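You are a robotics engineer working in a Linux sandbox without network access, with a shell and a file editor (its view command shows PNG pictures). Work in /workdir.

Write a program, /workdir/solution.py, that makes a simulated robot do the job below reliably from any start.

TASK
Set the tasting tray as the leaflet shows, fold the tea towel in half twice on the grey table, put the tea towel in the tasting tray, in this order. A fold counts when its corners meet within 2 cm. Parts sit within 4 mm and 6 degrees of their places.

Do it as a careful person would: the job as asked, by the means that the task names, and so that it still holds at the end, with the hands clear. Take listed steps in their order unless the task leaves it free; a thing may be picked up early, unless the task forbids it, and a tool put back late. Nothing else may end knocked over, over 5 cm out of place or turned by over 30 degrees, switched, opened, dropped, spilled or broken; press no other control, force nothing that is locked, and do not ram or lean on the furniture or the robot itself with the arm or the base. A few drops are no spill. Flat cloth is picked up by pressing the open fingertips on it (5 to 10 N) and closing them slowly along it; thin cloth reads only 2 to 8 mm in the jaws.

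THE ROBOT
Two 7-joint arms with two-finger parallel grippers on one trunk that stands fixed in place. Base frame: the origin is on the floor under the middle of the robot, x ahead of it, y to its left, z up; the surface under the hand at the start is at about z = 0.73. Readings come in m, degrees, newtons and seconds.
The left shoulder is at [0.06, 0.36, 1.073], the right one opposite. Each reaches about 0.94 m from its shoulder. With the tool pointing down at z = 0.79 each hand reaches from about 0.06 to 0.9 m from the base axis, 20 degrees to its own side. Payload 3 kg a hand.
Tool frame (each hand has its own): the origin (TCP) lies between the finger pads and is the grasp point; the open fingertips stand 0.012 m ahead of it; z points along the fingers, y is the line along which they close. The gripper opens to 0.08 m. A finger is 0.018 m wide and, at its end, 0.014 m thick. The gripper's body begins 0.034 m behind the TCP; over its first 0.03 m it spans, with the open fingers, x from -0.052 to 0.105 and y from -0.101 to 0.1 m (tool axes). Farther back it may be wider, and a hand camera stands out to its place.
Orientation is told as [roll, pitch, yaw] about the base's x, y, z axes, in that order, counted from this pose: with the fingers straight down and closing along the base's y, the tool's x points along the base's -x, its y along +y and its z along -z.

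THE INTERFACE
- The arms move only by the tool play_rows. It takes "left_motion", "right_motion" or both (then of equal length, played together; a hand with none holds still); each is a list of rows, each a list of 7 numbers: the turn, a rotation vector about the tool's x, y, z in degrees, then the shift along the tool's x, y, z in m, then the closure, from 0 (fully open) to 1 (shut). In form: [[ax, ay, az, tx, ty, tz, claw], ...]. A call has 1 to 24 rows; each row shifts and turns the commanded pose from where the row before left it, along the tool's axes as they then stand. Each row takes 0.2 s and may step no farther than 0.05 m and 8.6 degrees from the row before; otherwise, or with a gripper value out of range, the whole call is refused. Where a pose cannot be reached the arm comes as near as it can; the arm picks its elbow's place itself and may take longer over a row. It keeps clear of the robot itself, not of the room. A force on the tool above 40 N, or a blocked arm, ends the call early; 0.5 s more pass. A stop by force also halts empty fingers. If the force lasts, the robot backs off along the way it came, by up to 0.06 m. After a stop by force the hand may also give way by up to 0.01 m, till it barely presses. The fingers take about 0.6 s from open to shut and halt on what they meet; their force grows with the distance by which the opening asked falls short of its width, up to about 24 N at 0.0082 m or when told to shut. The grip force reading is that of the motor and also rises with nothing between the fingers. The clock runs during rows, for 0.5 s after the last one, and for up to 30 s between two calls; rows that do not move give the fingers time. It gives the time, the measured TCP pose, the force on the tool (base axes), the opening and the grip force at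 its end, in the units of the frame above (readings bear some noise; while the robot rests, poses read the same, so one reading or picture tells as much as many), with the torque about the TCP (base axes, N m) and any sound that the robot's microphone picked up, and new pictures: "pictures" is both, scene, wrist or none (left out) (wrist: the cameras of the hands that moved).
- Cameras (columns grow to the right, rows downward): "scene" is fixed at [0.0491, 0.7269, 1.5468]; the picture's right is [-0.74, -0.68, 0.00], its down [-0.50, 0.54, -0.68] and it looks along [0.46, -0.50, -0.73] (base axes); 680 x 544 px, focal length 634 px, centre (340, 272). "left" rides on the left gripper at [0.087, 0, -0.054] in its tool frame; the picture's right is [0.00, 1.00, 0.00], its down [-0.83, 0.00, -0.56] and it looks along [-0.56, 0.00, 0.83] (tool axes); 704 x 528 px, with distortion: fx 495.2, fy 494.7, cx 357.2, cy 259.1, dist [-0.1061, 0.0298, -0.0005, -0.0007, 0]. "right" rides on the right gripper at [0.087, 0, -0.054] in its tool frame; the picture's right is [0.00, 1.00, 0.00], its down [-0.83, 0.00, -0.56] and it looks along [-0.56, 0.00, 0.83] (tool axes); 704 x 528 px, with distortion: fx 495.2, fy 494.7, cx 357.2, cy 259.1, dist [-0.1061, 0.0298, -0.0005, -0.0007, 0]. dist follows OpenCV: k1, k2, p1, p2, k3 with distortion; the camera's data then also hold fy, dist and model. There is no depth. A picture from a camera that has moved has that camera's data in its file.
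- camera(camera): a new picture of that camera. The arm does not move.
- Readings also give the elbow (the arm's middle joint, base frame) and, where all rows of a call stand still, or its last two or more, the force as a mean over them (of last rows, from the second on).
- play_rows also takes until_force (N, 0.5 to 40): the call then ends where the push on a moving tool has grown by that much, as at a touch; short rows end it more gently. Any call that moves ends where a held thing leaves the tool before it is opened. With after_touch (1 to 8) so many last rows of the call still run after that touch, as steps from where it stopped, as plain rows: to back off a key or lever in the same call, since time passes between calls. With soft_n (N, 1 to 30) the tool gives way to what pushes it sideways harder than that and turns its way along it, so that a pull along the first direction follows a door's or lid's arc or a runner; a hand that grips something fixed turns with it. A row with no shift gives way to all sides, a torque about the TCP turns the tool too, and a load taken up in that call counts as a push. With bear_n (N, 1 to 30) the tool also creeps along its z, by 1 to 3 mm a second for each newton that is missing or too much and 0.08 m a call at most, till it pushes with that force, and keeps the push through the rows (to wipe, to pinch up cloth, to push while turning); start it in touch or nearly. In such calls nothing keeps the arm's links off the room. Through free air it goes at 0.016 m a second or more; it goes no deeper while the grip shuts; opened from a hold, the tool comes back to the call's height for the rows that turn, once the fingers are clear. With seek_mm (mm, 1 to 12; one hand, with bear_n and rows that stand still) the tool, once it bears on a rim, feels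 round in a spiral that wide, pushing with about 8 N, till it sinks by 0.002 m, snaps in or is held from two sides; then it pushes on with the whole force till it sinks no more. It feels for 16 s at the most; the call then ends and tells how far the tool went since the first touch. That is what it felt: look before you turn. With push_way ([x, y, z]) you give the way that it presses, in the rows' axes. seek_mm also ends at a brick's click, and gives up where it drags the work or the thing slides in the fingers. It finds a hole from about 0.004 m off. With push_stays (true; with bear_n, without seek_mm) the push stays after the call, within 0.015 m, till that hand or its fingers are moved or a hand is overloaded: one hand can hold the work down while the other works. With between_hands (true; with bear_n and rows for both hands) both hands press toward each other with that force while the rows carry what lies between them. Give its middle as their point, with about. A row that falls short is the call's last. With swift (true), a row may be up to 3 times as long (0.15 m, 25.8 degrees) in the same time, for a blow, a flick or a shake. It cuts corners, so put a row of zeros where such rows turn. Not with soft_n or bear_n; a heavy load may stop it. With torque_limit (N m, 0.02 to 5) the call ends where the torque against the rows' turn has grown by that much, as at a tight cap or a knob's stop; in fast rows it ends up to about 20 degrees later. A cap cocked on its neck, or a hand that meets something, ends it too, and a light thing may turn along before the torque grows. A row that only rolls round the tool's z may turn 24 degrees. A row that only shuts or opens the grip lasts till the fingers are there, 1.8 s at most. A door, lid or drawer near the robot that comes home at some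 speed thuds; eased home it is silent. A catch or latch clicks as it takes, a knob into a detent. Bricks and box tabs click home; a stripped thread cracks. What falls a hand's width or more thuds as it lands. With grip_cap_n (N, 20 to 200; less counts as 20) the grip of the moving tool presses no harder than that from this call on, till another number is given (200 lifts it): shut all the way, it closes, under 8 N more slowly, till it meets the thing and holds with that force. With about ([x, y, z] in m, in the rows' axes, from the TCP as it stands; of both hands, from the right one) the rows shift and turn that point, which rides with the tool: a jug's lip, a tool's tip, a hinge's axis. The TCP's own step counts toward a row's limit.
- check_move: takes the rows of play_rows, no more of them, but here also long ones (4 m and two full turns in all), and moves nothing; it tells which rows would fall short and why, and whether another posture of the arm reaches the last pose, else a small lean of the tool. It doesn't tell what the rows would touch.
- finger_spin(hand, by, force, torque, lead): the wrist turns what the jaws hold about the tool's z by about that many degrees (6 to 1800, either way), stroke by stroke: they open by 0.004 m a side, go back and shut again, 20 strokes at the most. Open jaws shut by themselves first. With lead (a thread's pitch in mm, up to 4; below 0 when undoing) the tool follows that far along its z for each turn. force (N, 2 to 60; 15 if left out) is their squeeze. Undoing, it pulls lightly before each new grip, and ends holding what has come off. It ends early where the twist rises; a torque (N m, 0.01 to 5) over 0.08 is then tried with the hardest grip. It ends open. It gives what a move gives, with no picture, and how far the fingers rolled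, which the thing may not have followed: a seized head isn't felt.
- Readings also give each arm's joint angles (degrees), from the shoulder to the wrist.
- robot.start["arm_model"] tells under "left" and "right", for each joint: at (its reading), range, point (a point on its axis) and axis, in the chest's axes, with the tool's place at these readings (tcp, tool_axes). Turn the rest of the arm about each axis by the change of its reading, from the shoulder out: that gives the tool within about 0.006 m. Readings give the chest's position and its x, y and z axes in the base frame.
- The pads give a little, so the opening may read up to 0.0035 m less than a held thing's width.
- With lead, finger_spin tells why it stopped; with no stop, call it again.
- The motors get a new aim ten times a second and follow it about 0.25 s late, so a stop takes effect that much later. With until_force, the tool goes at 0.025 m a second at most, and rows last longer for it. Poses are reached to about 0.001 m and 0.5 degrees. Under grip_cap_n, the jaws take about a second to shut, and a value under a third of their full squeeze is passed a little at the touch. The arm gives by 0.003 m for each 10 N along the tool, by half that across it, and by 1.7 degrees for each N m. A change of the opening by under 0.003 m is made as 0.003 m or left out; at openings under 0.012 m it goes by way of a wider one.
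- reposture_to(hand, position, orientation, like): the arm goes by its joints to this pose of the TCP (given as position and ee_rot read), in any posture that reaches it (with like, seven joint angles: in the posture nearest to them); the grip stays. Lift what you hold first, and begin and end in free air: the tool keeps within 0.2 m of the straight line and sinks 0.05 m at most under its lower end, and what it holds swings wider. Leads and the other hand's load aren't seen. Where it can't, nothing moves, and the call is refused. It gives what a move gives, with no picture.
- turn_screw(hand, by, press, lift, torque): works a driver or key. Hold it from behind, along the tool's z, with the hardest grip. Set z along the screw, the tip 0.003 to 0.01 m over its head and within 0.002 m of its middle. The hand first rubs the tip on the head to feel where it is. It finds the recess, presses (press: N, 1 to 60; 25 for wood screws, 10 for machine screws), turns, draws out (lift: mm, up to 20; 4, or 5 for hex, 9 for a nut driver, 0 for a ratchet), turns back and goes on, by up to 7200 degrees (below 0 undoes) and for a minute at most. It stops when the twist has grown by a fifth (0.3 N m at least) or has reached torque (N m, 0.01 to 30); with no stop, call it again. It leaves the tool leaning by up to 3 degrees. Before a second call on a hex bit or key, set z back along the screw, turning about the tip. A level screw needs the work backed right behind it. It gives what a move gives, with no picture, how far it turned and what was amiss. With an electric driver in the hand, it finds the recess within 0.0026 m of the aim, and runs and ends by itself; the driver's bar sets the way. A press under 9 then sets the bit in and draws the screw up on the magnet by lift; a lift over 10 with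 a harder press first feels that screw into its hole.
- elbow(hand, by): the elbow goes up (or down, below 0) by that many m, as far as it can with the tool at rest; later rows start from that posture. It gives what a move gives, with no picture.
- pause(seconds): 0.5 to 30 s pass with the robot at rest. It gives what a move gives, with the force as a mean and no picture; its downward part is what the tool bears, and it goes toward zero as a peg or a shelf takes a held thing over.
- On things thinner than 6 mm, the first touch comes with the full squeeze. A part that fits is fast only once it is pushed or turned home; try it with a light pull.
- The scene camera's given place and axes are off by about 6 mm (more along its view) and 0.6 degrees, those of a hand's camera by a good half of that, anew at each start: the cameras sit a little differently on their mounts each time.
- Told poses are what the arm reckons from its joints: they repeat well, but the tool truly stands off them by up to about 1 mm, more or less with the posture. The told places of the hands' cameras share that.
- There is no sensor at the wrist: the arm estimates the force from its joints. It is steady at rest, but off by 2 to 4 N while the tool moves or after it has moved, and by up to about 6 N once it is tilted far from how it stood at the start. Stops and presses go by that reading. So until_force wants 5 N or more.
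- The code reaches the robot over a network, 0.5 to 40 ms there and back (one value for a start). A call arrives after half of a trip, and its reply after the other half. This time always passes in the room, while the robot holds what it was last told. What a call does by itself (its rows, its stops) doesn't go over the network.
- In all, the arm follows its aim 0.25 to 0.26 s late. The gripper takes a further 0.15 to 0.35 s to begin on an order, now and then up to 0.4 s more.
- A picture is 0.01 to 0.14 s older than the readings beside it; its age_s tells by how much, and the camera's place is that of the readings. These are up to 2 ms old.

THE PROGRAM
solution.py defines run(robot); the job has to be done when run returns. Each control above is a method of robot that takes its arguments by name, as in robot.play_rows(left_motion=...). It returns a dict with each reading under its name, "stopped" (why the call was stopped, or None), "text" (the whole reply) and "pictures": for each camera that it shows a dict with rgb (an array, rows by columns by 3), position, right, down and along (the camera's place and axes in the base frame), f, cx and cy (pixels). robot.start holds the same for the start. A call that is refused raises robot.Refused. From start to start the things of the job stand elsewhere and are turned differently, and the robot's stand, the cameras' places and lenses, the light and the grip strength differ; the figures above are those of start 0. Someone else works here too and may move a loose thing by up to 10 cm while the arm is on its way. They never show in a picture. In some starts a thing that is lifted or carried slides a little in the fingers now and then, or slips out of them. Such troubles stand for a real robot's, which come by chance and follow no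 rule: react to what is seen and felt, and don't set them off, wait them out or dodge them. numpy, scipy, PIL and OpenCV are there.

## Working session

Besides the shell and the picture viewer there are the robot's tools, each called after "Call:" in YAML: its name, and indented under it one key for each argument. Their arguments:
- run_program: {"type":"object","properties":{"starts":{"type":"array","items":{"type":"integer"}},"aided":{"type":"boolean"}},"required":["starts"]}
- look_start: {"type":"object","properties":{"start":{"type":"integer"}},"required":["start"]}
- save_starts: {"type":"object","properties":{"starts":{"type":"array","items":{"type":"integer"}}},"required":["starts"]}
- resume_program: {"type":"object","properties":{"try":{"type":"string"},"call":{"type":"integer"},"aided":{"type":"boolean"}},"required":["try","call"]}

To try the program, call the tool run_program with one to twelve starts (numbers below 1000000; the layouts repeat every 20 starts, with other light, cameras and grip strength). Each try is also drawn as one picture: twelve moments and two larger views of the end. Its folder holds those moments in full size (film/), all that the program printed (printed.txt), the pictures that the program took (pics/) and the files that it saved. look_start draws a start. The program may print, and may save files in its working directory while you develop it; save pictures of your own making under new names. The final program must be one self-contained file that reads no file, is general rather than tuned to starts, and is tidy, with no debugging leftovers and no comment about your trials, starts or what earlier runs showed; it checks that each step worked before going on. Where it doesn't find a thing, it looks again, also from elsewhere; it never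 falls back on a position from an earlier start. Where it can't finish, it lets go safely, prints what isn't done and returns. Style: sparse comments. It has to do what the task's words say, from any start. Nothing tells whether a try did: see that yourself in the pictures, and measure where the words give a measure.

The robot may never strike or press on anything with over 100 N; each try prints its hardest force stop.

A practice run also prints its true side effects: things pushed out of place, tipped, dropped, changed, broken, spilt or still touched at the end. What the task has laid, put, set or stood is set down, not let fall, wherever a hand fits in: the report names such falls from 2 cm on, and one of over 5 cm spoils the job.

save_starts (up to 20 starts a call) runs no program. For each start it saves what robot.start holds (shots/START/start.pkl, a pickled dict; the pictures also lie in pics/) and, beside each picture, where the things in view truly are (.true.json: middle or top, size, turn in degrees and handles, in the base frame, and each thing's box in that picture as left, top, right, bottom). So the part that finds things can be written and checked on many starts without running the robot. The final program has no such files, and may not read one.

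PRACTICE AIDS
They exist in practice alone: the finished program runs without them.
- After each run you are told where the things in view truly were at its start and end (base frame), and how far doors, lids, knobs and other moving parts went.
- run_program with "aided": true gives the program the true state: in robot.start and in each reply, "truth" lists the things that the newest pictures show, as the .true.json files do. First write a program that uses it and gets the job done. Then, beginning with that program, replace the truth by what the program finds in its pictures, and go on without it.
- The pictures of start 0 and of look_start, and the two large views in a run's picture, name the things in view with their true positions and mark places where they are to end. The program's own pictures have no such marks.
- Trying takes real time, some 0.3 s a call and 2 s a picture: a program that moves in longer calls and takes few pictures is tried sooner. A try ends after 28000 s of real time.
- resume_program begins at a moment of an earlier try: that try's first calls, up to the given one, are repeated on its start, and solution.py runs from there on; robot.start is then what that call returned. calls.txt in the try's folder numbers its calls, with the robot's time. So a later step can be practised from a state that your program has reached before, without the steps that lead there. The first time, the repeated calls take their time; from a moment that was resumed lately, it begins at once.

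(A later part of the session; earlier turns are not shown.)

```bash
cd /workdir; cat runs/145_start27/log.txt; cat src/20_parts.py; cat src/10_view.py
```

```text
   5  390 #4 LOOK area 0.1154 [266. 420. 289. 443.] [509. 517.] rag 26 T[[349,-101,13],[630,-78,3],[605,348,8],[348,340,1]] o0.87 S517/517
  16  403 #11    press [(13.8, 2), (13.7, 6)]
  29  410 #14   pinched [0.0025, 0.0025]
  38  415 #17   span 0.429 0.421 [0.0025, 0.0025]
  72  437 #29 LOOK [298. 433. 289. 447.] T[[633,-77,2],[346,-93,1],[322,353,1],[613,350,12]] o0.98 S531/531
  83  450 #36    press [(13.9, 4), (14.0, 7)]
  89  455 #39   pinched [0.0025, 0.0025]
  99  459 #43   span 0.419 0.423 [0.0025, 0.0025]
 134  474 #53    press [(14.1, 2), (14.2, 5)]
 147  485 #59 LOOK [296. 434. 291. 447.] T[[636,-80,1],[345,-84,1],[339,363,1],[632,350,7]] o0.98 S533/533
 157  500 #66    press [(14.0, 5), (14.1, 8)]
 164  507 #68   pinched [0.0, 0.0081]
 167  510 #70 TROUBLE the towel is not in the fingers
# ---------------------------------------------------------------- the parts and the tray

DECK, FLOOR, WALL = 0.016, 0.006, 0.028
# Pockets, from the cup's to the caddy's: (place along their row, radius).
POCKETS = ((0.066, 0.0272), (-0.008, 0.0165), (-0.072, 0.020))


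def is_red(r, b):
    return ramp(r, 0.4, 0.7) * ramp(b, -0.7, -0.45)


def is_teal(r, b):
    return ramp(-r, 0.15, 0.35) * ramp(b, -0.22, -0.1)


def is_brass(r, b):
    return ramp(-b, 0.65, 0.95) * ramp(r, 0.0, 0.12)


def is_green(r, b):
    return ramp(-r, 0.03, 0.15) * ramp(-b, 0.12, 0.25)


def is_grey(r, b):
    return ramp(np.hypot(r, b), 0.3, 0.18)


@dataclass(frozen=True)
class Part:
    """A round part. Heights count from its foot; a circle is (height, radius)."""
    name: str
    colour: object
    height: float
    radius: float
    face: tuple      # circles seen whole from above
    sides: tuple     # circles of which only the near arc shows
    grip: float      # width where it is gripped
    tips: float      # how low the fingertips may reach
    pocket: int
    under: object    # the part that it rests on, if any
    seat: float      # its foot over the table when in place
    entry: float     # its foot over the table when it meets the rim


CUP = Part("cup", is_grey, 0.066, 0.0296, ((0.066, 0.0296), (0.066, 0.0261)), ((0.001, 0.0258),),
           0.058, 0.041, 0, None, FLOOR, DECK)
BASKET = Part("basket", is_grey, 0.055, 0.0296, ((0.055, 0.0296), (0.055, 0.026)), ((0.0405, 0.0296), (0.001, 0.0208)),
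              0.058, 0.0422, 0, CUP, 0.030, 0.072)
CUP_LID = Part("cup lid", is_teal, 0.026, 0.0295, ((0.0095, 0.0294), (0.026, 0.0078)), (),
               0.015, 0.012, 0, BASKET, 0.078, 0.085)
TIMER = Part("sand timer", is_red, 0.084, 0.016, ((0.082, 0.0158),), ((0.072, 0.0157), (0.001, 0.0155)),
             0.031, 0.064, 1, None, FLOOR, DECK)
CADDY = Part("caddy", is_green, 0.046, 0.0195, ((0.046, 0.0195), (0.046, 0.0168)), ((0.0005, 0.019),),
             0.0386, 0.026, 2, None, FLOOR, DECK)
CADDY_LID = Part("caddy lid", is_brass, 0.024, 0.0196, ((0.008, 0.0196), (0.024, 0.0058)), (),
                 0.013, 0.011, 2, CADDY, 0.045, 0.052)
LEAFLET_ORDER = (CUP, BASKET, CUP_LID, TIMER, CADDY, CADDY_LID)


@dataclass
class Tray:
    row: np.ndarray   # middle of the row of pockets
    yaw: float

    def spot(self, ahead, left):
        return self.row + ahead * way(self.yaw) + left * way(self.yaw + 90)

    def pocket(self, k):
        return self.spot(0, POCKETS[k][0])

    def local(self, points):
        return (np.asarray(points)[..., :2] - self.row) @ np.array([way(self.yaw), way(self.yaw + 90)]).T

    def gap(self, points):
        """Level distance from its outline, below 0 inside."""
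        q = np.abs(self.local(points) - [0.137, 0]) - [0.185, 0.105]
        return np.linalg.norm(np.maximum(q, 0), axis=-1) + np.minimum(q.max(-1), 0)


def part_score(view, part, grid, foot=0.0):
    height, radius = part.face[0]
    rgb, valid = view.chart(grid, foot + height)
    ring = ring_score(edge_field(np.log(rgb + 8), valid, 0.8), [r for h, r in part.face if h == height], grid.cell)
    tint = part.colour(*hues(blur(rgb, 1))) * valid
    return np.maximum(ring, 0) * ramp(ring_mean(tint, 0, radius - 0.001, grid.cell), 0.25, 0.7)


def spot_part(view, part, grid, foot=0.0, count=3):
    """Likely places of a standing part, best first: (score, xy)."""
    return [(s, grid.xy(k)) for s, k in peaks(part_score(view, part, grid, foot), part.radius / grid.cell, count)]


def spot_tray(view, grid, seated=()):
    """The tray by its three pockets, or by the parts that sit in them: (score, tray)."""
    rgb, valid = view.chart(grid, DECK)
    field = edge_field(np.log(rgb + 8), valid, 0.8)
    r, b = hues(rgb)
    wood = ramp(r, 0.08, 0.18) * ramp(-b, 0.25, 0.4)
    rings = [np.maximum(ring_score(field, [radius], grid.cell), 0) * ring_mean(wood, radius, radius + 0.008, grid.cell)
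             for _, radius in POCKETS]
    for k, part in {part.pocket: part for part in seated}.items():
        rings[k] = np.maximum(rings[k], part_score(view, part, grid, part.seat))
    best = (0.0, None)
    yaws = np.arange(-180, 180, 0.5)
    along = np.stack([way(y + 90) for y in yaws])
    near = [blur(cv2.dilate(ring.astype(np.float32), np.ones((5, 5))), 1.5) for ring in rings]
    for score, index in peaks(rings[0], 0.02 / grid.cell, 4):
        rows = grid.xy(index) - POCKETS[0][0] * along
        total = np.cbrt(score * np.prod([grid.read(near[k], rows + POCKETS[k][0] * along) for k in (1, 2)], axis=0))
        k = total.argmax()
        if total[k] > best[0]:
            best = (float(total[k]), Tray(rows[k], float(yaws[k])))
    return best


def outline(circles, towards=None, arc=180, count=64):
    """Points and tangents of circles round the z axis, within `arc` degrees of a heading."""
    angle = np.radians((towards or 0) + np.linspace(-arc, arc, int(count * arc / 180) + 8, endpoint=False))
    radial = np.c_[np.cos(angle), np.sin(angle), 0 * angle]
    points = [radial * r + UP * h for h, r in circles]
    return np.reshape(points, (-1, 3)), np.tile(np.cross(UP, radial), (len(circles), 1))


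def posed(points, pose):
    """A pose is the foot's place and a rotation vector."""
    return Rotation.from_rotvec(pose[3:]).apply(points) + pose[:3]


def fit_outline(view, points, tangents, place, start, slack, held=False):
    """Fit an outline to the edges. place(parameters) gives its pose; returns the parameters and the share that fits."""
    start, slack = np.array(start, float), np.array(slack, float)
    values, share = start, 0.0
    for reach in (0.002, 0.0012, 0.0008):
        pose = place(values)
        uv = view.project(posed(points, pose))
        along = view.project(posed(points + 0.0005 * tangents, pose)) - uv
        normal = along[:, ::-1] * [1, -1] / (np.linalg.norm(along, axis=1)[:, None] + 1e-9)
        span = max(reach * view.focal[0] / np.linalg.norm(pose[:3] - view.place), 2.0)
        steps = np.linspace(-span, span, 25)
        profile = sample(view.log, uv[:, None] + normal[:, None] * steps[:, None])
        slope = np.linalg.norm(np.gradient(profile, steps, axis=1), axis=2)
        k = (slope * np.exp(-0.25 * (steps / span) ** 2)).argmax(1)
        shown = (uv > 2).all(1) & (uv < np.array(view.free.shape[::-1]) - 3).all(1)
        if not held:
            shown &= sample(view.free, uv) > 0.99
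        good = shown & (k > 0) & (k < 24) & (slope.max(1) > 0.025)
        if good.sum() < 12:
            return values, 0.0
        edge = (uv + normal * steps[k][:, None])[good]

        def misfit(v):
            off = ((view.project(posed(points[good], place(v))) - edge) * normal[good]).sum(1)
            return np.r_[off / 0.6, (v - start) / slack]

        fit = least_squares(misfit, values, loss="soft_l1", x_scale=slack, max_nfev=15)
        values = fit.x
        share = (np.abs(fit.fun[:good.sum()]) < 2.5).sum() / max(shown.sum(), 0.6 * len(points))
    return values, float(share)


def fit_level(view, circles, foot, sides=(), give=1e-5):
    """Refine the foot of something round and upright; `give` is how far its height may be off."""
    whole, near = outline(circles), outline(sides, heading(view.place - foot), 55)
    points, tangents = (np.r_[a, b] for a, b in zip(whole, near))
    return fit_outline(view, points, tangents, lambda v: np.r_[v, 0, 0, 0], foot, [0.01, 0.01, give])


def fit_pockets(view, tray):
    """The tray as this picture shows it, and the middles of the pockets that were seen."""
    _, guess = max((spot_tray(view, Grid.around(tray.row, 0.16, 0.001)), (0.45, tray)), key=lambda s: s[0])
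    seen = {}
    for k, (_, radius) in enumerate(POCKETS):
        if view.sees(at(guess.pocket(k), DECK)):
            foot, share = fit_level(view, [(DECK, radius)], at(guess.pocket(k)))
            if share > 0.6:
                seen[k] = foot + UP * DECK
    if len(seen) < 2:
        return None, seen
    first, last = min(seen), max(seen)
    yaw = heading(seen[first] - seen[last]) - 90
    return Tray(np.mean([p[:2] - POCKETS[k][0] * way(yaw + 90) for k, p in seen.items()], 0), yaw), seen


def fit_part(view, part, foot, reach=0.045):
    """The foot of the part near this place and at its height, or None."""
    score, xy = spot_part(view, part, Grid.around(foot, reach, 0.0007), foot[2] - TABLE, 1)[0]
    found, share = fit_level(view, part.face, np.r_[xy, foot[2]], give=0.003)
    ray = found + UP * part.face[0][0] - view.place
    return found + ray * (foot[2] - found[2]) / ray[2] if score > 0.22 and share > 0.5 else None


def whiteness(view, part, foot):
    """How much lighter the part's rim is than the grey round it, as a log ratio."""
    grid = Grid.around(foot, 0.07, 0.001)
    rgb, valid = view.chart(grid, foot[2] - TABLE + part.height)
    light, r = np.log(rgb.mean(2) + 4), np.linalg.norm(grid.points()[..., :2] - foot[:2], axis=2)
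    table = (r > 0.036) & valid & (is_grey(*hues(rgb)) > 0.5)
    return np.median(light[np.abs(r - 0.0278) < 0.001]) - np.median(light[table]) if table.any() else 1.0


def locate(views, part, foot):
    """The foot of a standing part from two views, its height included, or None."""
    rise = UP * part.face[0][0]
    for reach in (0.045, 0.035):
        feet = [fit_part(view, part, foot, reach) for view in views]
        if any(f is None for f in feet):
            return None
        rays = [unit(f + rise - view.place) for f, view in zip(feet, views)]
        across = [np.eye(3) - np.outer(ray, ray) for ray in rays]
        foot = np.linalg.solve(sum(across), sum(a @ view.place for a, view in zip(across, views))) - rise
    return foot if TABLE - 0.004 < foot[2] < TABLE + 0.1 else None


def fit_mount(sightings, mount, layout, slack):
    """The camera's offset on its mount that makes the views agree on a rigid layout of marks, placed within `slack`."""
    bearings = [(view, key, (p - view.place) @ view.pose()[1]) for view, seen in sightings for key, p in seen.items()]
    middle = np.mean(list(layout.values()), axis=0)

    def misfit(v):
        errors = []
        for view, key, bearing in bearings:
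            place, axes = view.pose(v[:6])
            q = (spin(np.degrees(v[8])) @ (layout[key] - middle) + middle + [v[6], v[7], 0] - place) @ axes
            errors.append((q[:2] - bearing[:2] * q[2] / bearing[2]) / (0.0002 + 0.0007 * q[2]))
        return np.r_[np.ravel(errors), v[:3] / 0.004, v[3:6] / 0.007, v[6:8] / slack, v[8] / (5 * slack)]

    fit = least_squares(misfit, np.r_[mount, 0, 0, 0], loss="soft_l1", x_scale=1e-3)
    return fit.x[:6], float(np.median(np.abs(fit.fun[:2 * len(bearings)])))


def straight_edge(evidence, grid, least):
    """The best line running about along y: (x at y = 0, slope), or None."""
    rows, columns = np.nonzero(evidence > 0.1)
    xy, weight = grid.xy(np.c_[rows, columns]), evidence[rows, columns] * grid.cell
    best = (least, None)
    for slope in np.tan(np.radians(np.arange(-30, 30.1, 0.4))):
        bins = np.round((xy[:, 0] - slope * xy[:, 1] + 2) / grid.cell).astype(int)
        votes = np.convolve(np.bincount(bins, weight, 3), np.ones(3), "same")
        if votes.max() > best[0]:
            best = (votes.max(), (votes.argmax() * grid.cell - 2, slope))
    return best[1]


def border_marks(rgb, valid):
    """Going down the rows: where a plain grey top begins, and where something paler stands on it."""
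    log, valid = np.log(rgb + 8), cv2.erode(valid.astype(np.uint8), np.ones((15, 5)))
    crest = np.linalg.norm(slopes(log)[0], axis=2)
    crest = ramp(crest, 0.03, 0.07) * (crest >= ndimage.maximum_filter1d(crest, 5, axis=0)) * valid
    soft = blur(log, 1.2)
    before, after, well_before = (np.roll(soft, n, 0) for n in (4, -4, 7))
    grey_before, grey_after = (is_grey(*hues(np.exp(v) - 8)) for v in (before, after))
    paler = ramp(after.mean(2) - np.maximum(before, well_before).mean(2), 0.08, 0.2)
    plain = np.roll(ramp(blur(np.linalg.norm(slopes(soft), axis=0).mean(2), 6), 0.012, 0.007), -25, 0)
    differs = ramp(np.linalg.norm(after - before, axis=2), 0.1, 0.2) * ramp(hues(np.exp(before) - 8)[0], -0.4, -0.25)
    return crest * grey_after * plain * differs, crest * grey_before * grey_after * paler


def spot_borders(view, grid):
    """The table's near edge and the leaflet's foot."""
    top, paler = border_marks(*view.chart(grid))
    edge = straight_edge(top, grid, 0.12)
    x, y, _ = np.moveaxis(grid.points(), -1, 0)
    behind = x > edge[0] + edge[1] * y + 0.15 if edge else True
    return edge, straight_edge(paler * behind, grid, 0.14)


def spot_table_end(view, grid):
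    """The table's left end: (y at x = 0, slope), or None."""
    high = grid.xy(np.array(grid.shape) - 1)
    top, _ = border_marks(*(np.ascontiguousarray(np.rot90(image)) for image in view.chart(grid)))
    edge = straight_edge(top, Grid((-high[1], grid.low[0]), (-grid.low[1], high[0]), grid.cell), 0.12)
    return edge and (-edge[0], -edge[1])
# ---------------------------------------------------------------- pictures

def sample(image, uv):
    shape = uv.shape[:-1]
    flat = uv.reshape(-1, 2).astype(np.float32)
    grid = np.pad(flat, ((0, -len(flat) % 1024), (0, 0))).reshape(-1, 1024, 2)
    out = cv2.remap(image, grid, None, cv2.INTER_LINEAR, borderMode=cv2.BORDER_REPLICATE)
    return out.reshape(-1, *image.shape[2:])[:len(flat)].reshape(shape + image.shape[2:])


def camera_frame(picture):
    axes = np.array([picture["right"], picture["down"], picture["along"]], float).T
    return frame(np.array(picture["position"], float), Rotation.from_matrix(axes).as_matrix())


class View:
    """A hand camera's picture. `lens` is the camera's told frame on the tool; `mount` corrects it (shift, turn)."""

    def __init__(self, picture, lens, width, mount):
        told = camera_frame(picture)
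        self.hand = told @ np.linalg.inv(lens)
        self.told_place, self.told_axes, self.mount = told[:3, 3], told[:3, :3], mount
        self.rgb = picture["rgb"].astype(np.float32)
        self.focal = np.array([picture["f"], picture.get("fy", picture["f"])])
        self.centre = np.array([picture["cx"], picture["cy"]])
        self.warp = np.array(picture.get("dist", np.zeros(5)), float)
        self.log = np.log(cv2.GaussianBlur(self.rgb, (0, 0), 0.8) + 8)
        self.free = np.zeros(self.rgb.shape[:2], np.float32)
        self.free[2:-2, 2:-2] = 1
        for side in (-1, 1):
            pad = block((-0.012, 0.012), (width / 2 - 0.003, width / 2 + 0.018), (-0.008, 0.015), 1)
            root = block((-0.014, 0.014), (width / 2 + 0.004, width / 2 + 0.03), (-0.02, -0.012), 1)
            corners = self.project(carried(self.hand, np.r_[pad, root] * [1, side, 1]), True)
            cv2.fillConvexPoly(self.free, cv2.convexHull(corners.astype(np.int32)), 0)

    def pose(self, mount=None):
        mount = self.mount if mount is None else mount
        return (self.told_place + self.told_axes @ mount[:3],
                self.told_axes @ Rotation.from_rotvec(mount[3:]).as_matrix())

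    @property
    def place(self):
        return self.pose()[0]

    def project(self, points, far_off=False):
        place, axes = self.pose()
        q = (points - place) @ axes
        depth = np.maximum(q[..., 2], 1e-4)
        x, y = q[..., 0] / depth, q[..., 1] / depth
        r2 = x * x + y * y
        k1, k2, p1, p2, k3 = self.warp
        gain = 1 + r2 * (k1 + r2 * (k2 + r2 * k3))
        uv = np.stack([x * gain + 2 * p1 * x * y + p2 * (r2 + 2 * x * x),
                       y * gain + p1 * (r2 + 2 * y * y) + 2 * p2 * x * y], -1) * self.focal + self.centre
        return np.clip(uv, -2e3, 3e3) if far_off else np.where(r2[..., None] < 2, uv, -50.0)

    def sees(self, points):
        return sample(self.free, self.project(points)) > 0.99

    def rays(self, uv):
        matrix = np.array([[self.focal[0], 0, self.centre[0]], [0, self.focal[1], self.centre[1]], [0, 0, 1]])
        flat = cv2.undistortPoints(np.asarray(uv, float).reshape(-1, 1, 2), matrix, self.warp).reshape(-1, 2)
        return np.c_[flat, np.ones(len(flat))] @ self.pose()[1].T

    def chart(self, grid, height=0.0):
        """The picture laid on a level plane, and where it is valid."""
        points = grid.points(height)
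        uv = self.project(points)
        fineness = grid.cell * self.focal[0] / np.linalg.norm(points.mean((0, 1)) - self.place)
        return sample(cv2.GaussianBlur(self.rgb, (0, 0), max(0.5, 0.4 * fineness)), uv), sample(self.free, uv) > 0.99


class Grid:
    """A level raster; rows run along x and columns along y."""

    def __init__(self, low, high, cell):
        self.low, self.cell = np.array(low[:2], float), cell
        self.shape = tuple(int(n) + 1 for n in (np.array(high[:2]) - self.low) / cell)

    @classmethod
    def around(cls, middle, reach, cell):
        return cls(np.array(middle[:2]) - reach, np.array(middle[:2]) + reach, cell)

    def points(self, height=0.0):
        xy = self.xy(np.moveaxis(np.indices(self.shape), 0, -1))
        return np.dstack([xy, np.full(self.shape, TABLE + height)])

    def xy(self, index):
        return self.low + np.asarray(index) * self.cell

    def index(self, xy):
        return (np.asarray(xy)[..., :2] - self.low) / self.cell

    def read(self, image, xy):
        return sample(image.astype(np.float32), self.index(xy)[..., ::-1])


def blur(image, sigma):
    return cv2.GaussianBlur(image.astype(np.float32), (0, 0), sigma)


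def slopes(image):
    return cv2.Sobel(image, -1, 0, 1, scale=0.125), cv2.Sobel(image, -1, 1, 0, scale=0.125)


def edge_field(log, valid, spread):
    """Edge direction as a doubled angle, of length near 1 on a clear edge."""
    a, b = slopes(log)
    aa, bb, ab = (blur(v.sum(2), spread) for v in (a * a, b * b, a * b))
    floor = 2.5 * np.median((aa + bb)[valid]) + 3e-4 if valid.any() else 1.0
    gain = cv2.erode(valid.astype(np.float32), np.ones((5, 5))) / (aa + bb + floor)
    return ((aa - bb) * gain).astype(np.float32), (2 * ab * gain).astype(np.float32)


def hues(rgb):
    """Red against green and blue against green, as log ratios."""
    log = np.log(rgb + 4)
    return log[..., 0] - log[..., 1], log[..., 2] - log[..., 1]


def ring_score(field, radii, cell):
    """For each cell, the share of these circles round it that runs along edges."""
    size = int(max(radii) / cell) + 3
    i, j = np.mgrid[-size:size + 1, -size:size + 1]
    r, angle = np.hypot(i, j), 2 * np.arctan2(j, i)
    band = sum(np.exp(-0.5 * ((r - radius / cell) / 0.6) ** 2) for radius in radii)
    band /= band.sum()
    return sum(cv2.filter2D(f, -1, (band * k).astype(np.float32), borderType=cv2.BORDER_CONSTANT)
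               for f, k in zip(field, (np.cos(angle), np.sin(angle))))


def ring_mean(image, inner, outer, cell):
    size = int(outer / cell) + 1
    r = np.hypot(*np.mgrid[-size:size + 1, -size:size + 1]) * cell
    band = ((r >= inner) & (r <= outer)).astype(np.float32)
    return cv2.filter2D(image.astype(np.float32), -1, band / band.sum())


def peaks(score, apart, count):
    score, found = score.copy(), []
    for _ in range(count):
        i, j = np.unravel_index(score.argmax(), score.shape)
        found.append((float(score[i, j]), (i, j)))
        cv2.circle(score, (int(j), int(i)), int(apart), -1, -1)
    return found
```

```bash
cd /workdir; wc -l src/*.py dev/dbg.py dev/r2.py; cat mk; cat dev/dbg.py; cat dev/r2.py
```

```text
   76 src/00_head.py
  147 src/10_view.py
  272 src/20_parts.py
  311 src/30_arms.py
  360 src/40_tray.py
  142 src/50_cloth.py
  585 src/60_towel.py
   57 dev/dbg.py
   22 dev/r2.py
 1972 total
#!/bin/bash
# usage: ./mk [extra files]  -> solution.py ; lib.py holds the sources without extras
cd /workdir; cat src/*.py > dev/lib.py; cat src/*.py "$@" > solution.py; python3 -m py_compile solution.py


import time as _time, pickle as _pickle
_log = open("log.txt", "w", buffering=1)
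_trace = open("trace.txt", "w", buffering=1)
_t0 = _time.time()
_n = [0, 0.0]
np.set_printoptions(suppress=True, linewidth=200, legacy="1.25")
def note(*a):
    print("%4.0f %4.0f #%d" % (_time.time() - _t0, _n[1], _n[0]), *a, file=_log)
class Traced:
    def __init__(self, robot):
        self._r = robot; self.start = robot.start; self.Refused = robot.Refused; self.truth = {}
        self._see(robot.start)
        try: _pickle.dump(Arms(robot).lens, open("lens.pkl", "wb"))
        except Exception: pass
    def _see(self, r):
        for t in r.get("truth") or []:
            if "centre" in t or t["name"] not in self.truth: self.truth[t["name"]] = t
    def __getattr__(self, name):
        f = getattr(self._r, name)
        def g(**k):
            r = f(**k); _n[0] += 1; self.last = r; _n[1] = r.get("time", _n[1]); self._see(r)
            s = "#%d %.1f %s " % (_n[0], _n[1], name)
            for h in ("left", "right"):
                if h + "_motion" in k:
                    m = np.array(k[h + "_motion"])
                    s += "%s[%d %s c%.2f] p%s r%s f%s w%.4f g%.0f " % (h[0].upper(), len(m), (m[:, 3:6].sum(0) * 1e3).round(1), m[-1, 6], np.array(r[h + "_position"]), np.array(r[h + "_ee_rot"]), np.array(r[h + "_contact_force"]), r[h + "_gripper_width"], r[h + "_grip_force"])
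            s += str({a: b for a, b in k.items() if "motion" not in a and a != "pictures"}) + " " + str(r.get("stopped") or "")
            extra = [l for l in r.get("text", "").splitlines() if l.strip() and not l.startswith(("left_", "right_", "time", "chest", "stopped", "right joints", "left joints"))]
            print(s, *([] if name == "camera" else extra), file=_trace)
            return r
        return g
TRUE = dict(zip([p.name for p in LEAFLET_ORDER], ['tasting cup', 'infuser basket', 'cup lid', 'sand timer', 'leaf caddy', 'caddy lid']))
def spy(folder, shot=True):
    robot = folder.arms.robot
    if not robot.truth: return ""
    if shot: robot.camera(camera="scene")
    t = robot.truth.get("tea towel")
    if not t or "own_corners" not in t: return "?"
    c = np.array(t["own_corners"])
    return "T%s o%.2f S%d/%d" % (str((c * 1e3 - [0, 0, 730]).round().astype(int).tolist()).replace(" ", ""), t["lies_open"], round(max(np.linalg.norm(p - q) for p in c for q in c) * 1e3), round(max(dist(p, q) for p in c for q in c) * 1e3))
import json as _json
_data = open("data.txt", "w", buffering=1)
V = {}
def rec(folder, tag, shot=True, **k):
    robot = folder.arms.robot
    if shot and robot.truth: robot.camera(camera="scene")
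    t = robot.truth.get("tea towel") or {}
    A = folder.arms
    d = dict(tag=tag, n=_n[0], t=_n[1], T=t.get("own_corners"), top=t.get("top_z"), **{h: A.point(h).tolist() + A.now[h + "_ee_rot"] + [A.width(h)] for h in HANDS}, **k)
    print(_json.dumps(d, default=lambda a: np.asarray(a).tolist()), file=_data)
def draw_variants(rng):
    for k, o in CHOICES.items(): V[k] = o[rng.integers(len(o))]
V.update(hedge=.007, span=.56, fold1=(.045,.007,55,0), rag=.022, y1=.42, over=.021, lip=(.04,.016,.46,.001), over_wall2=((0.16,.06),(0.10,.063),(0.04,.058),(-.02,.055),(-.055,.048),(-.062,.027)), over_wall=((0.19,.06),(0.14,.063),(0.08,.058),(0.02,.052),(-.015,.046),(-.025,.026)), put=(.078,.068,1.5,.005,.46), inset=.06, short=.010,
         path=[[(.035,.04,-70),(.15,.105,-48),(.325,.148,-22),(.5,.157,0)],[(.675,.14,22),(.87,.072,42),(1,.04,35)]])
V.update(span=.485, hedge=.011, sp=(.013,.028,.036), ti=.013)
def run(robot):
    bench = Bench(Traced(robot))
    try:
        bench.park("left")
        bench.calibrate_right()
        setter = TraySetter(bench)
        setter.survey(CUP)
        bench.calibrate_left()
        setter.run()
        _pickle.dump((bench.tray.row, bench.tray.yaw, bench.near_edge, bench.leaflet, bench.arms.mount, _n[0]), open("state.pkl", "wb"))
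        f = TowelFolder(bench); t0 = _n[1]; done = 0
        note("TRAYDONE")
        rng = np.random.default_rng(int(abs(bench.tray.row[0]) * 1e7) % 100000); draw_variants(rng); note("LOOK variants", {k: V[k] for k in CHOICES})
        while _n[1] - t0 < BUDGET + 100 * f.folds and done < CYCLES:
            try:
                if f.step():
                    done += 1; note("CYCLE", done)
                    if done < CYCLES: f.fetch(f.look())
            except Trouble as t:
                note("TROUBLE", t); f.recover()
    except Trouble as t:
        note("GAVE UP", t)
```

```bash
cd /workdir; cat src/00*.py src/20*.py
```

```text
"""Set the tasting tray, fold the tea towel in half twice and put it in the tray."""
from dataclasses import dataclass
from itertools import permutations

import cv2
import numpy as np
from scipy import ndimage
from scipy.optimize import least_squares
from scipy.spatial.transform import Rotation

TABLE = 0.73
HANDS = ("left", "right")
SHOULDER = {"left": np.array([0.06, 0.36, 1.073]), "right": np.array([0.06, -0.36, 1.073])}
PARK = {"left": np.array([0.42, 0.45, 1.1]), "right": np.array([0.42, -0.42, 1.1])}
OUTWARD = {"left": np.array([0.0, 1.0]), "right": np.array([0.0, -1.0])}
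LENS = np.array([0.087, 0.0, -0.054])
LENS_AXIS = np.array([-0.56, 0.0, 0.83])
UP = np.array([0.0, 0.0, 1.0])


class Trouble(Exception):
    """A step did not work; it may be tried again."""


def unit(v):
    v = np.asarray(v, float)
    return v / max(np.linalg.norm(v), 1e-9)


def dist(a, b):
    return float(np.linalg.norm(np.asarray(a)[:2] - np.asarray(b)[:2]))


def at(xy, height=0.0):
    """The point at this height over the table."""
    return np.array([xy[0], xy[1], TABLE + height])


def heading(v):
    return float(np.degrees(np.arctan2(v[1], v[0])))


def way(degrees):
    return np.array([np.cos(np.radians(degrees)), np.sin(np.radians(degrees))])


def wrap(degrees):
    return (degrees + 180) % 360 - 180


def spin(degrees):
    return Rotation.from_euler("z", degrees, degrees=True).as_matrix()


def tool(yaw=0.0, pitch=0.0, roll=0.0):
    return Rotation.from_euler("xyz", [roll, pitch, yaw], degrees=True).as_matrix() @ np.diag([-1.0, 1.0, -1.0])


def frame(point, axes):
    return np.r_[np.c_[axes, point], [[0, 0, 0, 1]]]


def carried(matrix, points):
    return points @ matrix[:3, :3].T + matrix[:3, 3]


def ramp(value, low, high):
    return np.clip((value - low) / (high - low), 0, 1)


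def block(x, y, z, step=0.008):
    """Points that fill a box."""
    axes = [np.linspace(a, b, int(np.ceil(abs(b - a) / step)) + 1) for a, b in (x, y, z)]
    return np.stack(np.meshgrid(*axes), -1).reshape(-1, 3)


# ---------------------------------------------------------------- the parts and the tray

DECK, FLOOR, WALL = 0.016, 0.006, 0.028
# Pockets, from the cup's to the caddy's: (place along their row, radius).
POCKETS = ((0.066, 0.0272), (-0.008, 0.0165), (-0.072, 0.020))


def is_red(r, b):
    return ramp(r, 0.4, 0.7) * ramp(b, -0.7, -0.45)


def is_teal(r, b):
    return ramp(-r, 0.15, 0.35) * ramp(b, -0.22, -0.1)


def is_brass(r, b):
    return ramp(-b, 0.65, 0.95) * ramp(r, 0.0, 0.12)


def is_green(r, b):
    return ramp(-r, 0.03, 0.15) * ramp(-b, 0.12, 0.25)


def is_grey(r, b):
    return ramp(np.hypot(r, b), 0.3, 0.18)


@dataclass(frozen=True)
class Part:
    """A round part. Heights count from its foot; a circle is (height, radius)."""
    name: str
    colour: object
    height: float
    radius: float
    face: tuple      # circles seen whole from above
    sides: tuple     # circles of which only the near arc shows
    grip: float      # width where it is gripped
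    tips: float      # how low the fingertips may reach
    pocket: int
    under: object    # the part that it rests on, if any
    seat: float      # its foot over the table when in place
    entry: float     # its foot over the table when it meets the rim


CUP = Part("cup", is_grey, 0.066, 0.0296, ((0.066, 0.0296), (0.066, 0.0261)), ((0.001, 0.0258),),
           0.058, 0.041, 0, None, FLOOR, DECK)
BASKET = Part("basket", is_grey, 0.055, 0.0296, ((0.055, 0.0296), (0.055, 0.026)), ((0.0405, 0.0296), (0.001, 0.0208)),
              0.058, 0.0422, 0, CUP, 0.030, 0.072)
CUP_LID = Part("cup lid", is_teal, 0.026, 0.0295, ((0.0095, 0.0294), (0.026, 0.0078)), (),
               0.015, 0.012, 0, BASKET, 0.078, 0.085)
TIMER = Part("sand timer", is_red, 0.084, 0.016, ((0.082, 0.0158),), ((0.072, 0.0157), (0.001, 0.0155)),
             0.031, 0.064, 1, None, FLOOR, DECK)
CADDY = Part("caddy", is_green, 0.046, 0.0195, ((0.046, 0.0195), (0.046, 0.0168)), ((0.0005, 0.019),),
             0.0386, 0.026, 2, None, FLOOR, DECK)
CADDY_LID = Part("caddy lid", is_brass, 0.024, 0.0196, ((0.008, 0.0196), (0.024, 0.0058)), (),
                 0.013, 0.011, 2, CADDY, 0.045, 0.052)
LEAFLET_ORDER = (CUP, BASKET, CUP_LID, TIMER, CADDY, CADDY_LID)


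@dataclass
class Tray:
    row: np.ndarray   # middle of the row of pockets
    yaw: float

    def spot(self, ahead, left):
        return self.row + ahead * way(self.yaw) + left * way(self.yaw + 90)

    def pocket(self, k):
        return self.spot(0, POCKETS[k][0])

    def local(self, points):
        return (np.asarray(points)[..., :2] - self.row) @ np.array([way(self.yaw), way(self.yaw + 90)]).T

    def gap(self, points):
        """Level distance from its outline, below 0 inside."""
        q = np.abs(self.local(points) - [0.137, 0]) - [0.185, 0.105]
        return np.linalg.norm(np.maximum(q, 0), axis=-1) + np.minimum(q.max(-1), 0)


def part_score(view, part, grid, foot=0.0):
    height, radius = part.face[0]
    rgb, valid = view.chart(grid, foot + height)
    ring = ring_score(edge_field(np.log(rgb + 8), valid, 0.8), [r for h, r in part.face if h == height], grid.cell)
    tint = part.colour(*hues(blur(rgb, 1))) * valid
    return np.maximum(ring, 0) * ramp(ring_mean(tint, 0, radius - 0.001, grid.cell), 0.25, 0.7)


def spot_part(view, part, grid, foot=0.0, count=3):
    """Likely places of a standing part, best first: (score, xy)."""
    return [(s, grid.xy(k)) for s, k in peaks(part_score(view, part, grid, foot), part.radius / grid.cell, count)]


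def spot_tray(view, grid, seated=()):
    """The tray by its three pockets, or by the parts that sit in them: (score, tray)."""
    rgb, valid = view.chart(grid, DECK)
    field = edge_field(np.log(rgb + 8), valid, 0.8)
    r, b = hues(rgb)
    wood = ramp(r, 0.08, 0.18) * ramp(-b, 0.25, 0.4)
    rings = [np.maximum(ring_score(field, [radius], grid.cell), 0) * ring_mean(wood, radius, radius + 0.008, grid.cell)
             for _, radius in POCKETS]
    for k, part in {part.pocket: part for part in seated}.items():
        rings[k] = np.maximum(rings[k], part_score(view, part, grid, part.seat))
    best = (0.0, None)
    yaws = np.arange(-180, 180, 0.5)
    along = np.stack([way(y + 90) for y in yaws])
    near = [blur(cv2.dilate(ring.astype(np.float32), np.ones((5, 5))), 1.5) for ring in rings]
    for score, index in peaks(rings[0], 0.02 / grid.cell, 4):
        rows = grid.xy(index) - POCKETS[0][0] * along
        total = np.cbrt(score * np.prod([grid.read(near[k], rows + POCKETS[k][0] * along) for k in (1, 2)], axis=0))
        k = total.argmax()
        if total[k] > best[0]:
            best = (float(total[k]), Tray(rows[k], float(yaws[k])))
    return best


def outline(circles, towards=None, arc=180, count=64):
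    """Points and tangents of circles round the z axis, within `arc` degrees of a heading."""
    angle = np.radians((towards or 0) + np.linspace(-arc, arc, int(count * arc / 180) + 8, endpoint=False))
    radial = np.c_[np.cos(angle), np.sin(angle), 0 * angle]
    points = [radial * r + UP * h for h, r in circles]
    return np.reshape(points, (-1, 3)), np.tile(np.cross(UP, radial), (len(circles), 1))


def posed(points, pose):
    """A pose is the foot's place and a rotation vector."""
    return Rotation.from_rotvec(pose[3:]).apply(points) + pose[:3]


def fit_outline(view, points, tangents, place, start, slack, held=False):
    """Fit an outline to the edges. place(parameters) gives its pose; returns the parameters and the share that fits."""
    start, slack = np.array(start, float), np.array(slack, float)
    values, share = start, 0.0
    for reach in (0.002, 0.0012, 0.0008):
        pose = place(values)
        uv = view.project(posed(points, pose))
        along = view.project(posed(points + 0.0005 * tangents, pose)) - uv
        normal = along[:, ::-1] * [1, -1] / (np.linalg.norm(along, axis=1)[:, None] + 1e-9)
        span = max(reach * view.focal[0] / np.linalg.norm(pose[:3] - view.place), 2.0)
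        steps = np.linspace(-span, span, 25)
        profile = sample(view.log, uv[:, None] + normal[:, None] * steps[:, None])
        slope = np.linalg.norm(np.gradient(profile, steps, axis=1), axis=2)
        k = (slope * np.exp(-0.25 * (steps / span) ** 2)).argmax(1)
        shown = (uv > 2).all(1) & (uv < np.array(view.free.shape[::-1]) - 3).all(1)
        if not held:
            shown &= sample(view.free, uv) > 0.99
        good = shown & (k > 0) & (k < 24) & (slope.max(1) > 0.025)
        if good.sum() < 12:
            return values, 0.0
        edge = (uv + normal * steps[k][:, None])[good]

        def misfit(v):
            off = ((view.project(posed(points[good], place(v))) - edge) * normal[good]).sum(1)
            return np.r_[off / 0.6, (v - start) / slack]

        fit = least_squares(misfit, values, loss="soft_l1", x_scale=slack, max_nfev=15)
        values = fit.x
        share = (np.abs(fit.fun[:good.sum()]) < 2.5).sum() / max(shown.sum(), 0.6 * len(points))
    return values, float(share)


def fit_level(view, circles, foot, sides=(), give=1e-5):
    """Refine the foot of something round and upright; `give` is how far its height may be off."""
    whole, near = outline(circles), outline(sides, heading(view.place - foot), 55)
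    points, tangents = (np.r_[a, b] for a, b in zip(whole, near))
    return fit_outline(view, points, tangents, lambda v: np.r_[v, 0, 0, 0], foot, [0.01, 0.01, give])


def fit_pockets(view, tray):
    """The tray as this picture shows it, and the middles of the pockets that were seen."""
    _, guess = max((spot_tray(view, Grid.around(tray.row, 0.16, 0.001)), (0.45, tray)), key=lambda s: s[0])
    seen = {}
    for k, (_, radius) in enumerate(POCKETS):
        if view.sees(at(guess.pocket(k), DECK)):
            foot, share = fit_level(view, [(DECK, radius)], at(guess.pocket(k)))
            if share > 0.6:
                seen[k] = foot + UP * DECK
    if len(seen) < 2:
        return None, seen
    first, last = min(seen), max(seen)
    yaw = heading(seen[first] - seen[last]) - 90
    return Tray(np.mean([p[:2] - POCKETS[k][0] * way(yaw + 90) for k, p in seen.items()], 0), yaw), seen


def fit_part(view, part, foot, reach=0.045):
    """The foot of the part near this place and at its height, or None."""
    score, xy = spot_part(view, part, Grid.around(foot, reach, 0.0007), foot[2] - TABLE, 1)[0]
    found, share = fit_level(view, part.face, np.r_[xy, foot[2]], give=0.003)
    ray = found + UP * part.face[0][0] - view.place
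    return found + ray * (foot[2] - found[2]) / ray[2] if score > 0.22 and share > 0.5 else None


def whiteness(view, part, foot):
    """How much lighter the part's rim is than the grey round it, as a log ratio."""
    grid = Grid.around(foot, 0.07, 0.001)
    rgb, valid = view.chart(grid, foot[2] - TABLE + part.height)
    light, r = np.log(rgb.mean(2) + 4), np.linalg.norm(grid.points()[..., :2] - foot[:2], axis=2)
    table = (r > 0.036) & valid & (is_grey(*hues(rgb)) > 0.5)
    return np.median(light[np.abs(r - 0.0278) < 0.001]) - np.median(light[table]) if table.any() else 1.0


def locate(views, part, foot):
    """The foot of a standing part from two views, its height included, or None."""
    rise = UP * part.face[0][0]
    for reach in (0.045, 0.035):
        feet = [fit_part(view, part, foot, reach) for view in views]
        if any(f is None for f in feet):
            return None
        rays = [unit(f + rise - view.place) for f, view in zip(feet, views)]
        across = [np.eye(3) - np.outer(ray, ray) for ray in rays]
        foot = np.linalg.solve(sum(across), sum(a @ view.place for a, view in zip(across, views))) - rise
    return foot if TABLE - 0.004 < foot[2] < TABLE + 0.1 else None


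def fit_mount(sightings, mount, layout, slack):
    """The camera's offset on its mount that makes the views agree on a rigid layout of marks, placed within `slack`."""
    bearings = [(view, key, (p - view.place) @ view.pose()[1]) for view, seen in sightings for key, p in seen.items()]
    middle = np.mean(list(layout.values()), axis=0)

    def misfit(v):
        errors = []
        for view, key, bearing in bearings:
            place, axes = view.pose(v[:6])
            q = (spin(np.degrees(v[8])) @ (layout[key] - middle) + middle + [v[6], v[7], 0] - place) @ axes
            errors.append((q[:2] - bearing[:2] * q[2] / bearing[2]) / (0.0002 + 0.0007 * q[2]))
        return np.r_[np.ravel(errors), v[:3] / 0.004, v[3:6] / 0.007, v[6:8] / slack, v[8] / (5 * slack)]

    fit = least_squares(misfit, np.r_[mount, 0, 0, 0], loss="soft_l1", x_scale=1e-3)
    return fit.x[:6], float(np.median(np.abs(fit.fun[:2 * len(bearings)])))


def straight_edge(evidence, grid, least):
    """The best line running about along y: (x at y = 0, slope), or None."""
    rows, columns = np.nonzero(evidence > 0.1)
    xy, weight = grid.xy(np.c_[rows, columns]), evidence[rows, columns] * grid.cell
    best = (least, None)
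    for slope in np.tan(np.radians(np.arange(-30, 30.1, 0.4))):
        bins = np.round((xy[:, 0] - slope * xy[:, 1] + 2) / grid.cell).astype(int)
        votes = np.convolve(np.bincount(bins, weight, 3), np.ones(3), "same")
        if votes.max() > best[0]:
            best = (votes.max(), (votes.argmax() * grid.cell - 2, slope))
    return best[1]


def border_marks(rgb, valid):
    """Going down the rows: where a plain grey top begins, and where something paler stands on it."""
    log, valid = np.log(rgb + 8), cv2.erode(valid.astype(np.uint8), np.ones((15, 5)))
    crest = np.linalg.norm(slopes(log)[0], axis=2)
    crest = ramp(crest, 0.03, 0.07) * (crest >= ndimage.maximum_filter1d(crest, 5, axis=0)) * valid
    soft = blur(log, 1.2)
    before, after, well_before = (np.roll(soft, n, 0) for n in (4, -4, 7))
    grey_before, grey_after = (is_grey(*hues(np.exp(v) - 8)) for v in (before, after))
    paler = ramp(after.mean(2) - np.maximum(before, well_before).mean(2), 0.08, 0.2)
    plain = np.roll(ramp(blur(np.linalg.norm(slopes(soft), axis=0).mean(2), 6), 0.012, 0.007), -25, 0)
    differs = ramp(np.linalg.norm(after - before, axis=2), 0.1, 0.2) * ramp(hues(np.exp(before) - 8)[0], -0.4, -0.25)
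    return crest * grey_after * plain * differs, crest * grey_before * grey_after * paler


def spot_borders(view, grid):
    """The table's near edge and the leaflet's foot."""
    top, paler = border_marks(*view.chart(grid))
    edge = straight_edge(top, grid, 0.12)
    x, y, _ = np.moveaxis(grid.points(), -1, 0)
    behind = x > edge[0] + edge[1] * y + 0.15 if edge else True
    return edge, straight_edge(paler * behind, grid, 0.14)


def spot_table_end(view, grid):
    """The table's left end: (y at x = 0, slope), or None."""
    high = grid.xy(np.array(grid.shape) - 1)
    top, _ = border_marks(*(np.ascontiguousarray(np.rot90(image)) for image in view.chart(grid)))
    edge = straight_edge(top, Grid((-high[1], grid.low[0]), (-grid.low[1], high[0]), grid.cell), 0.12)
    return edge and (-edge[0], -edge[1])
```

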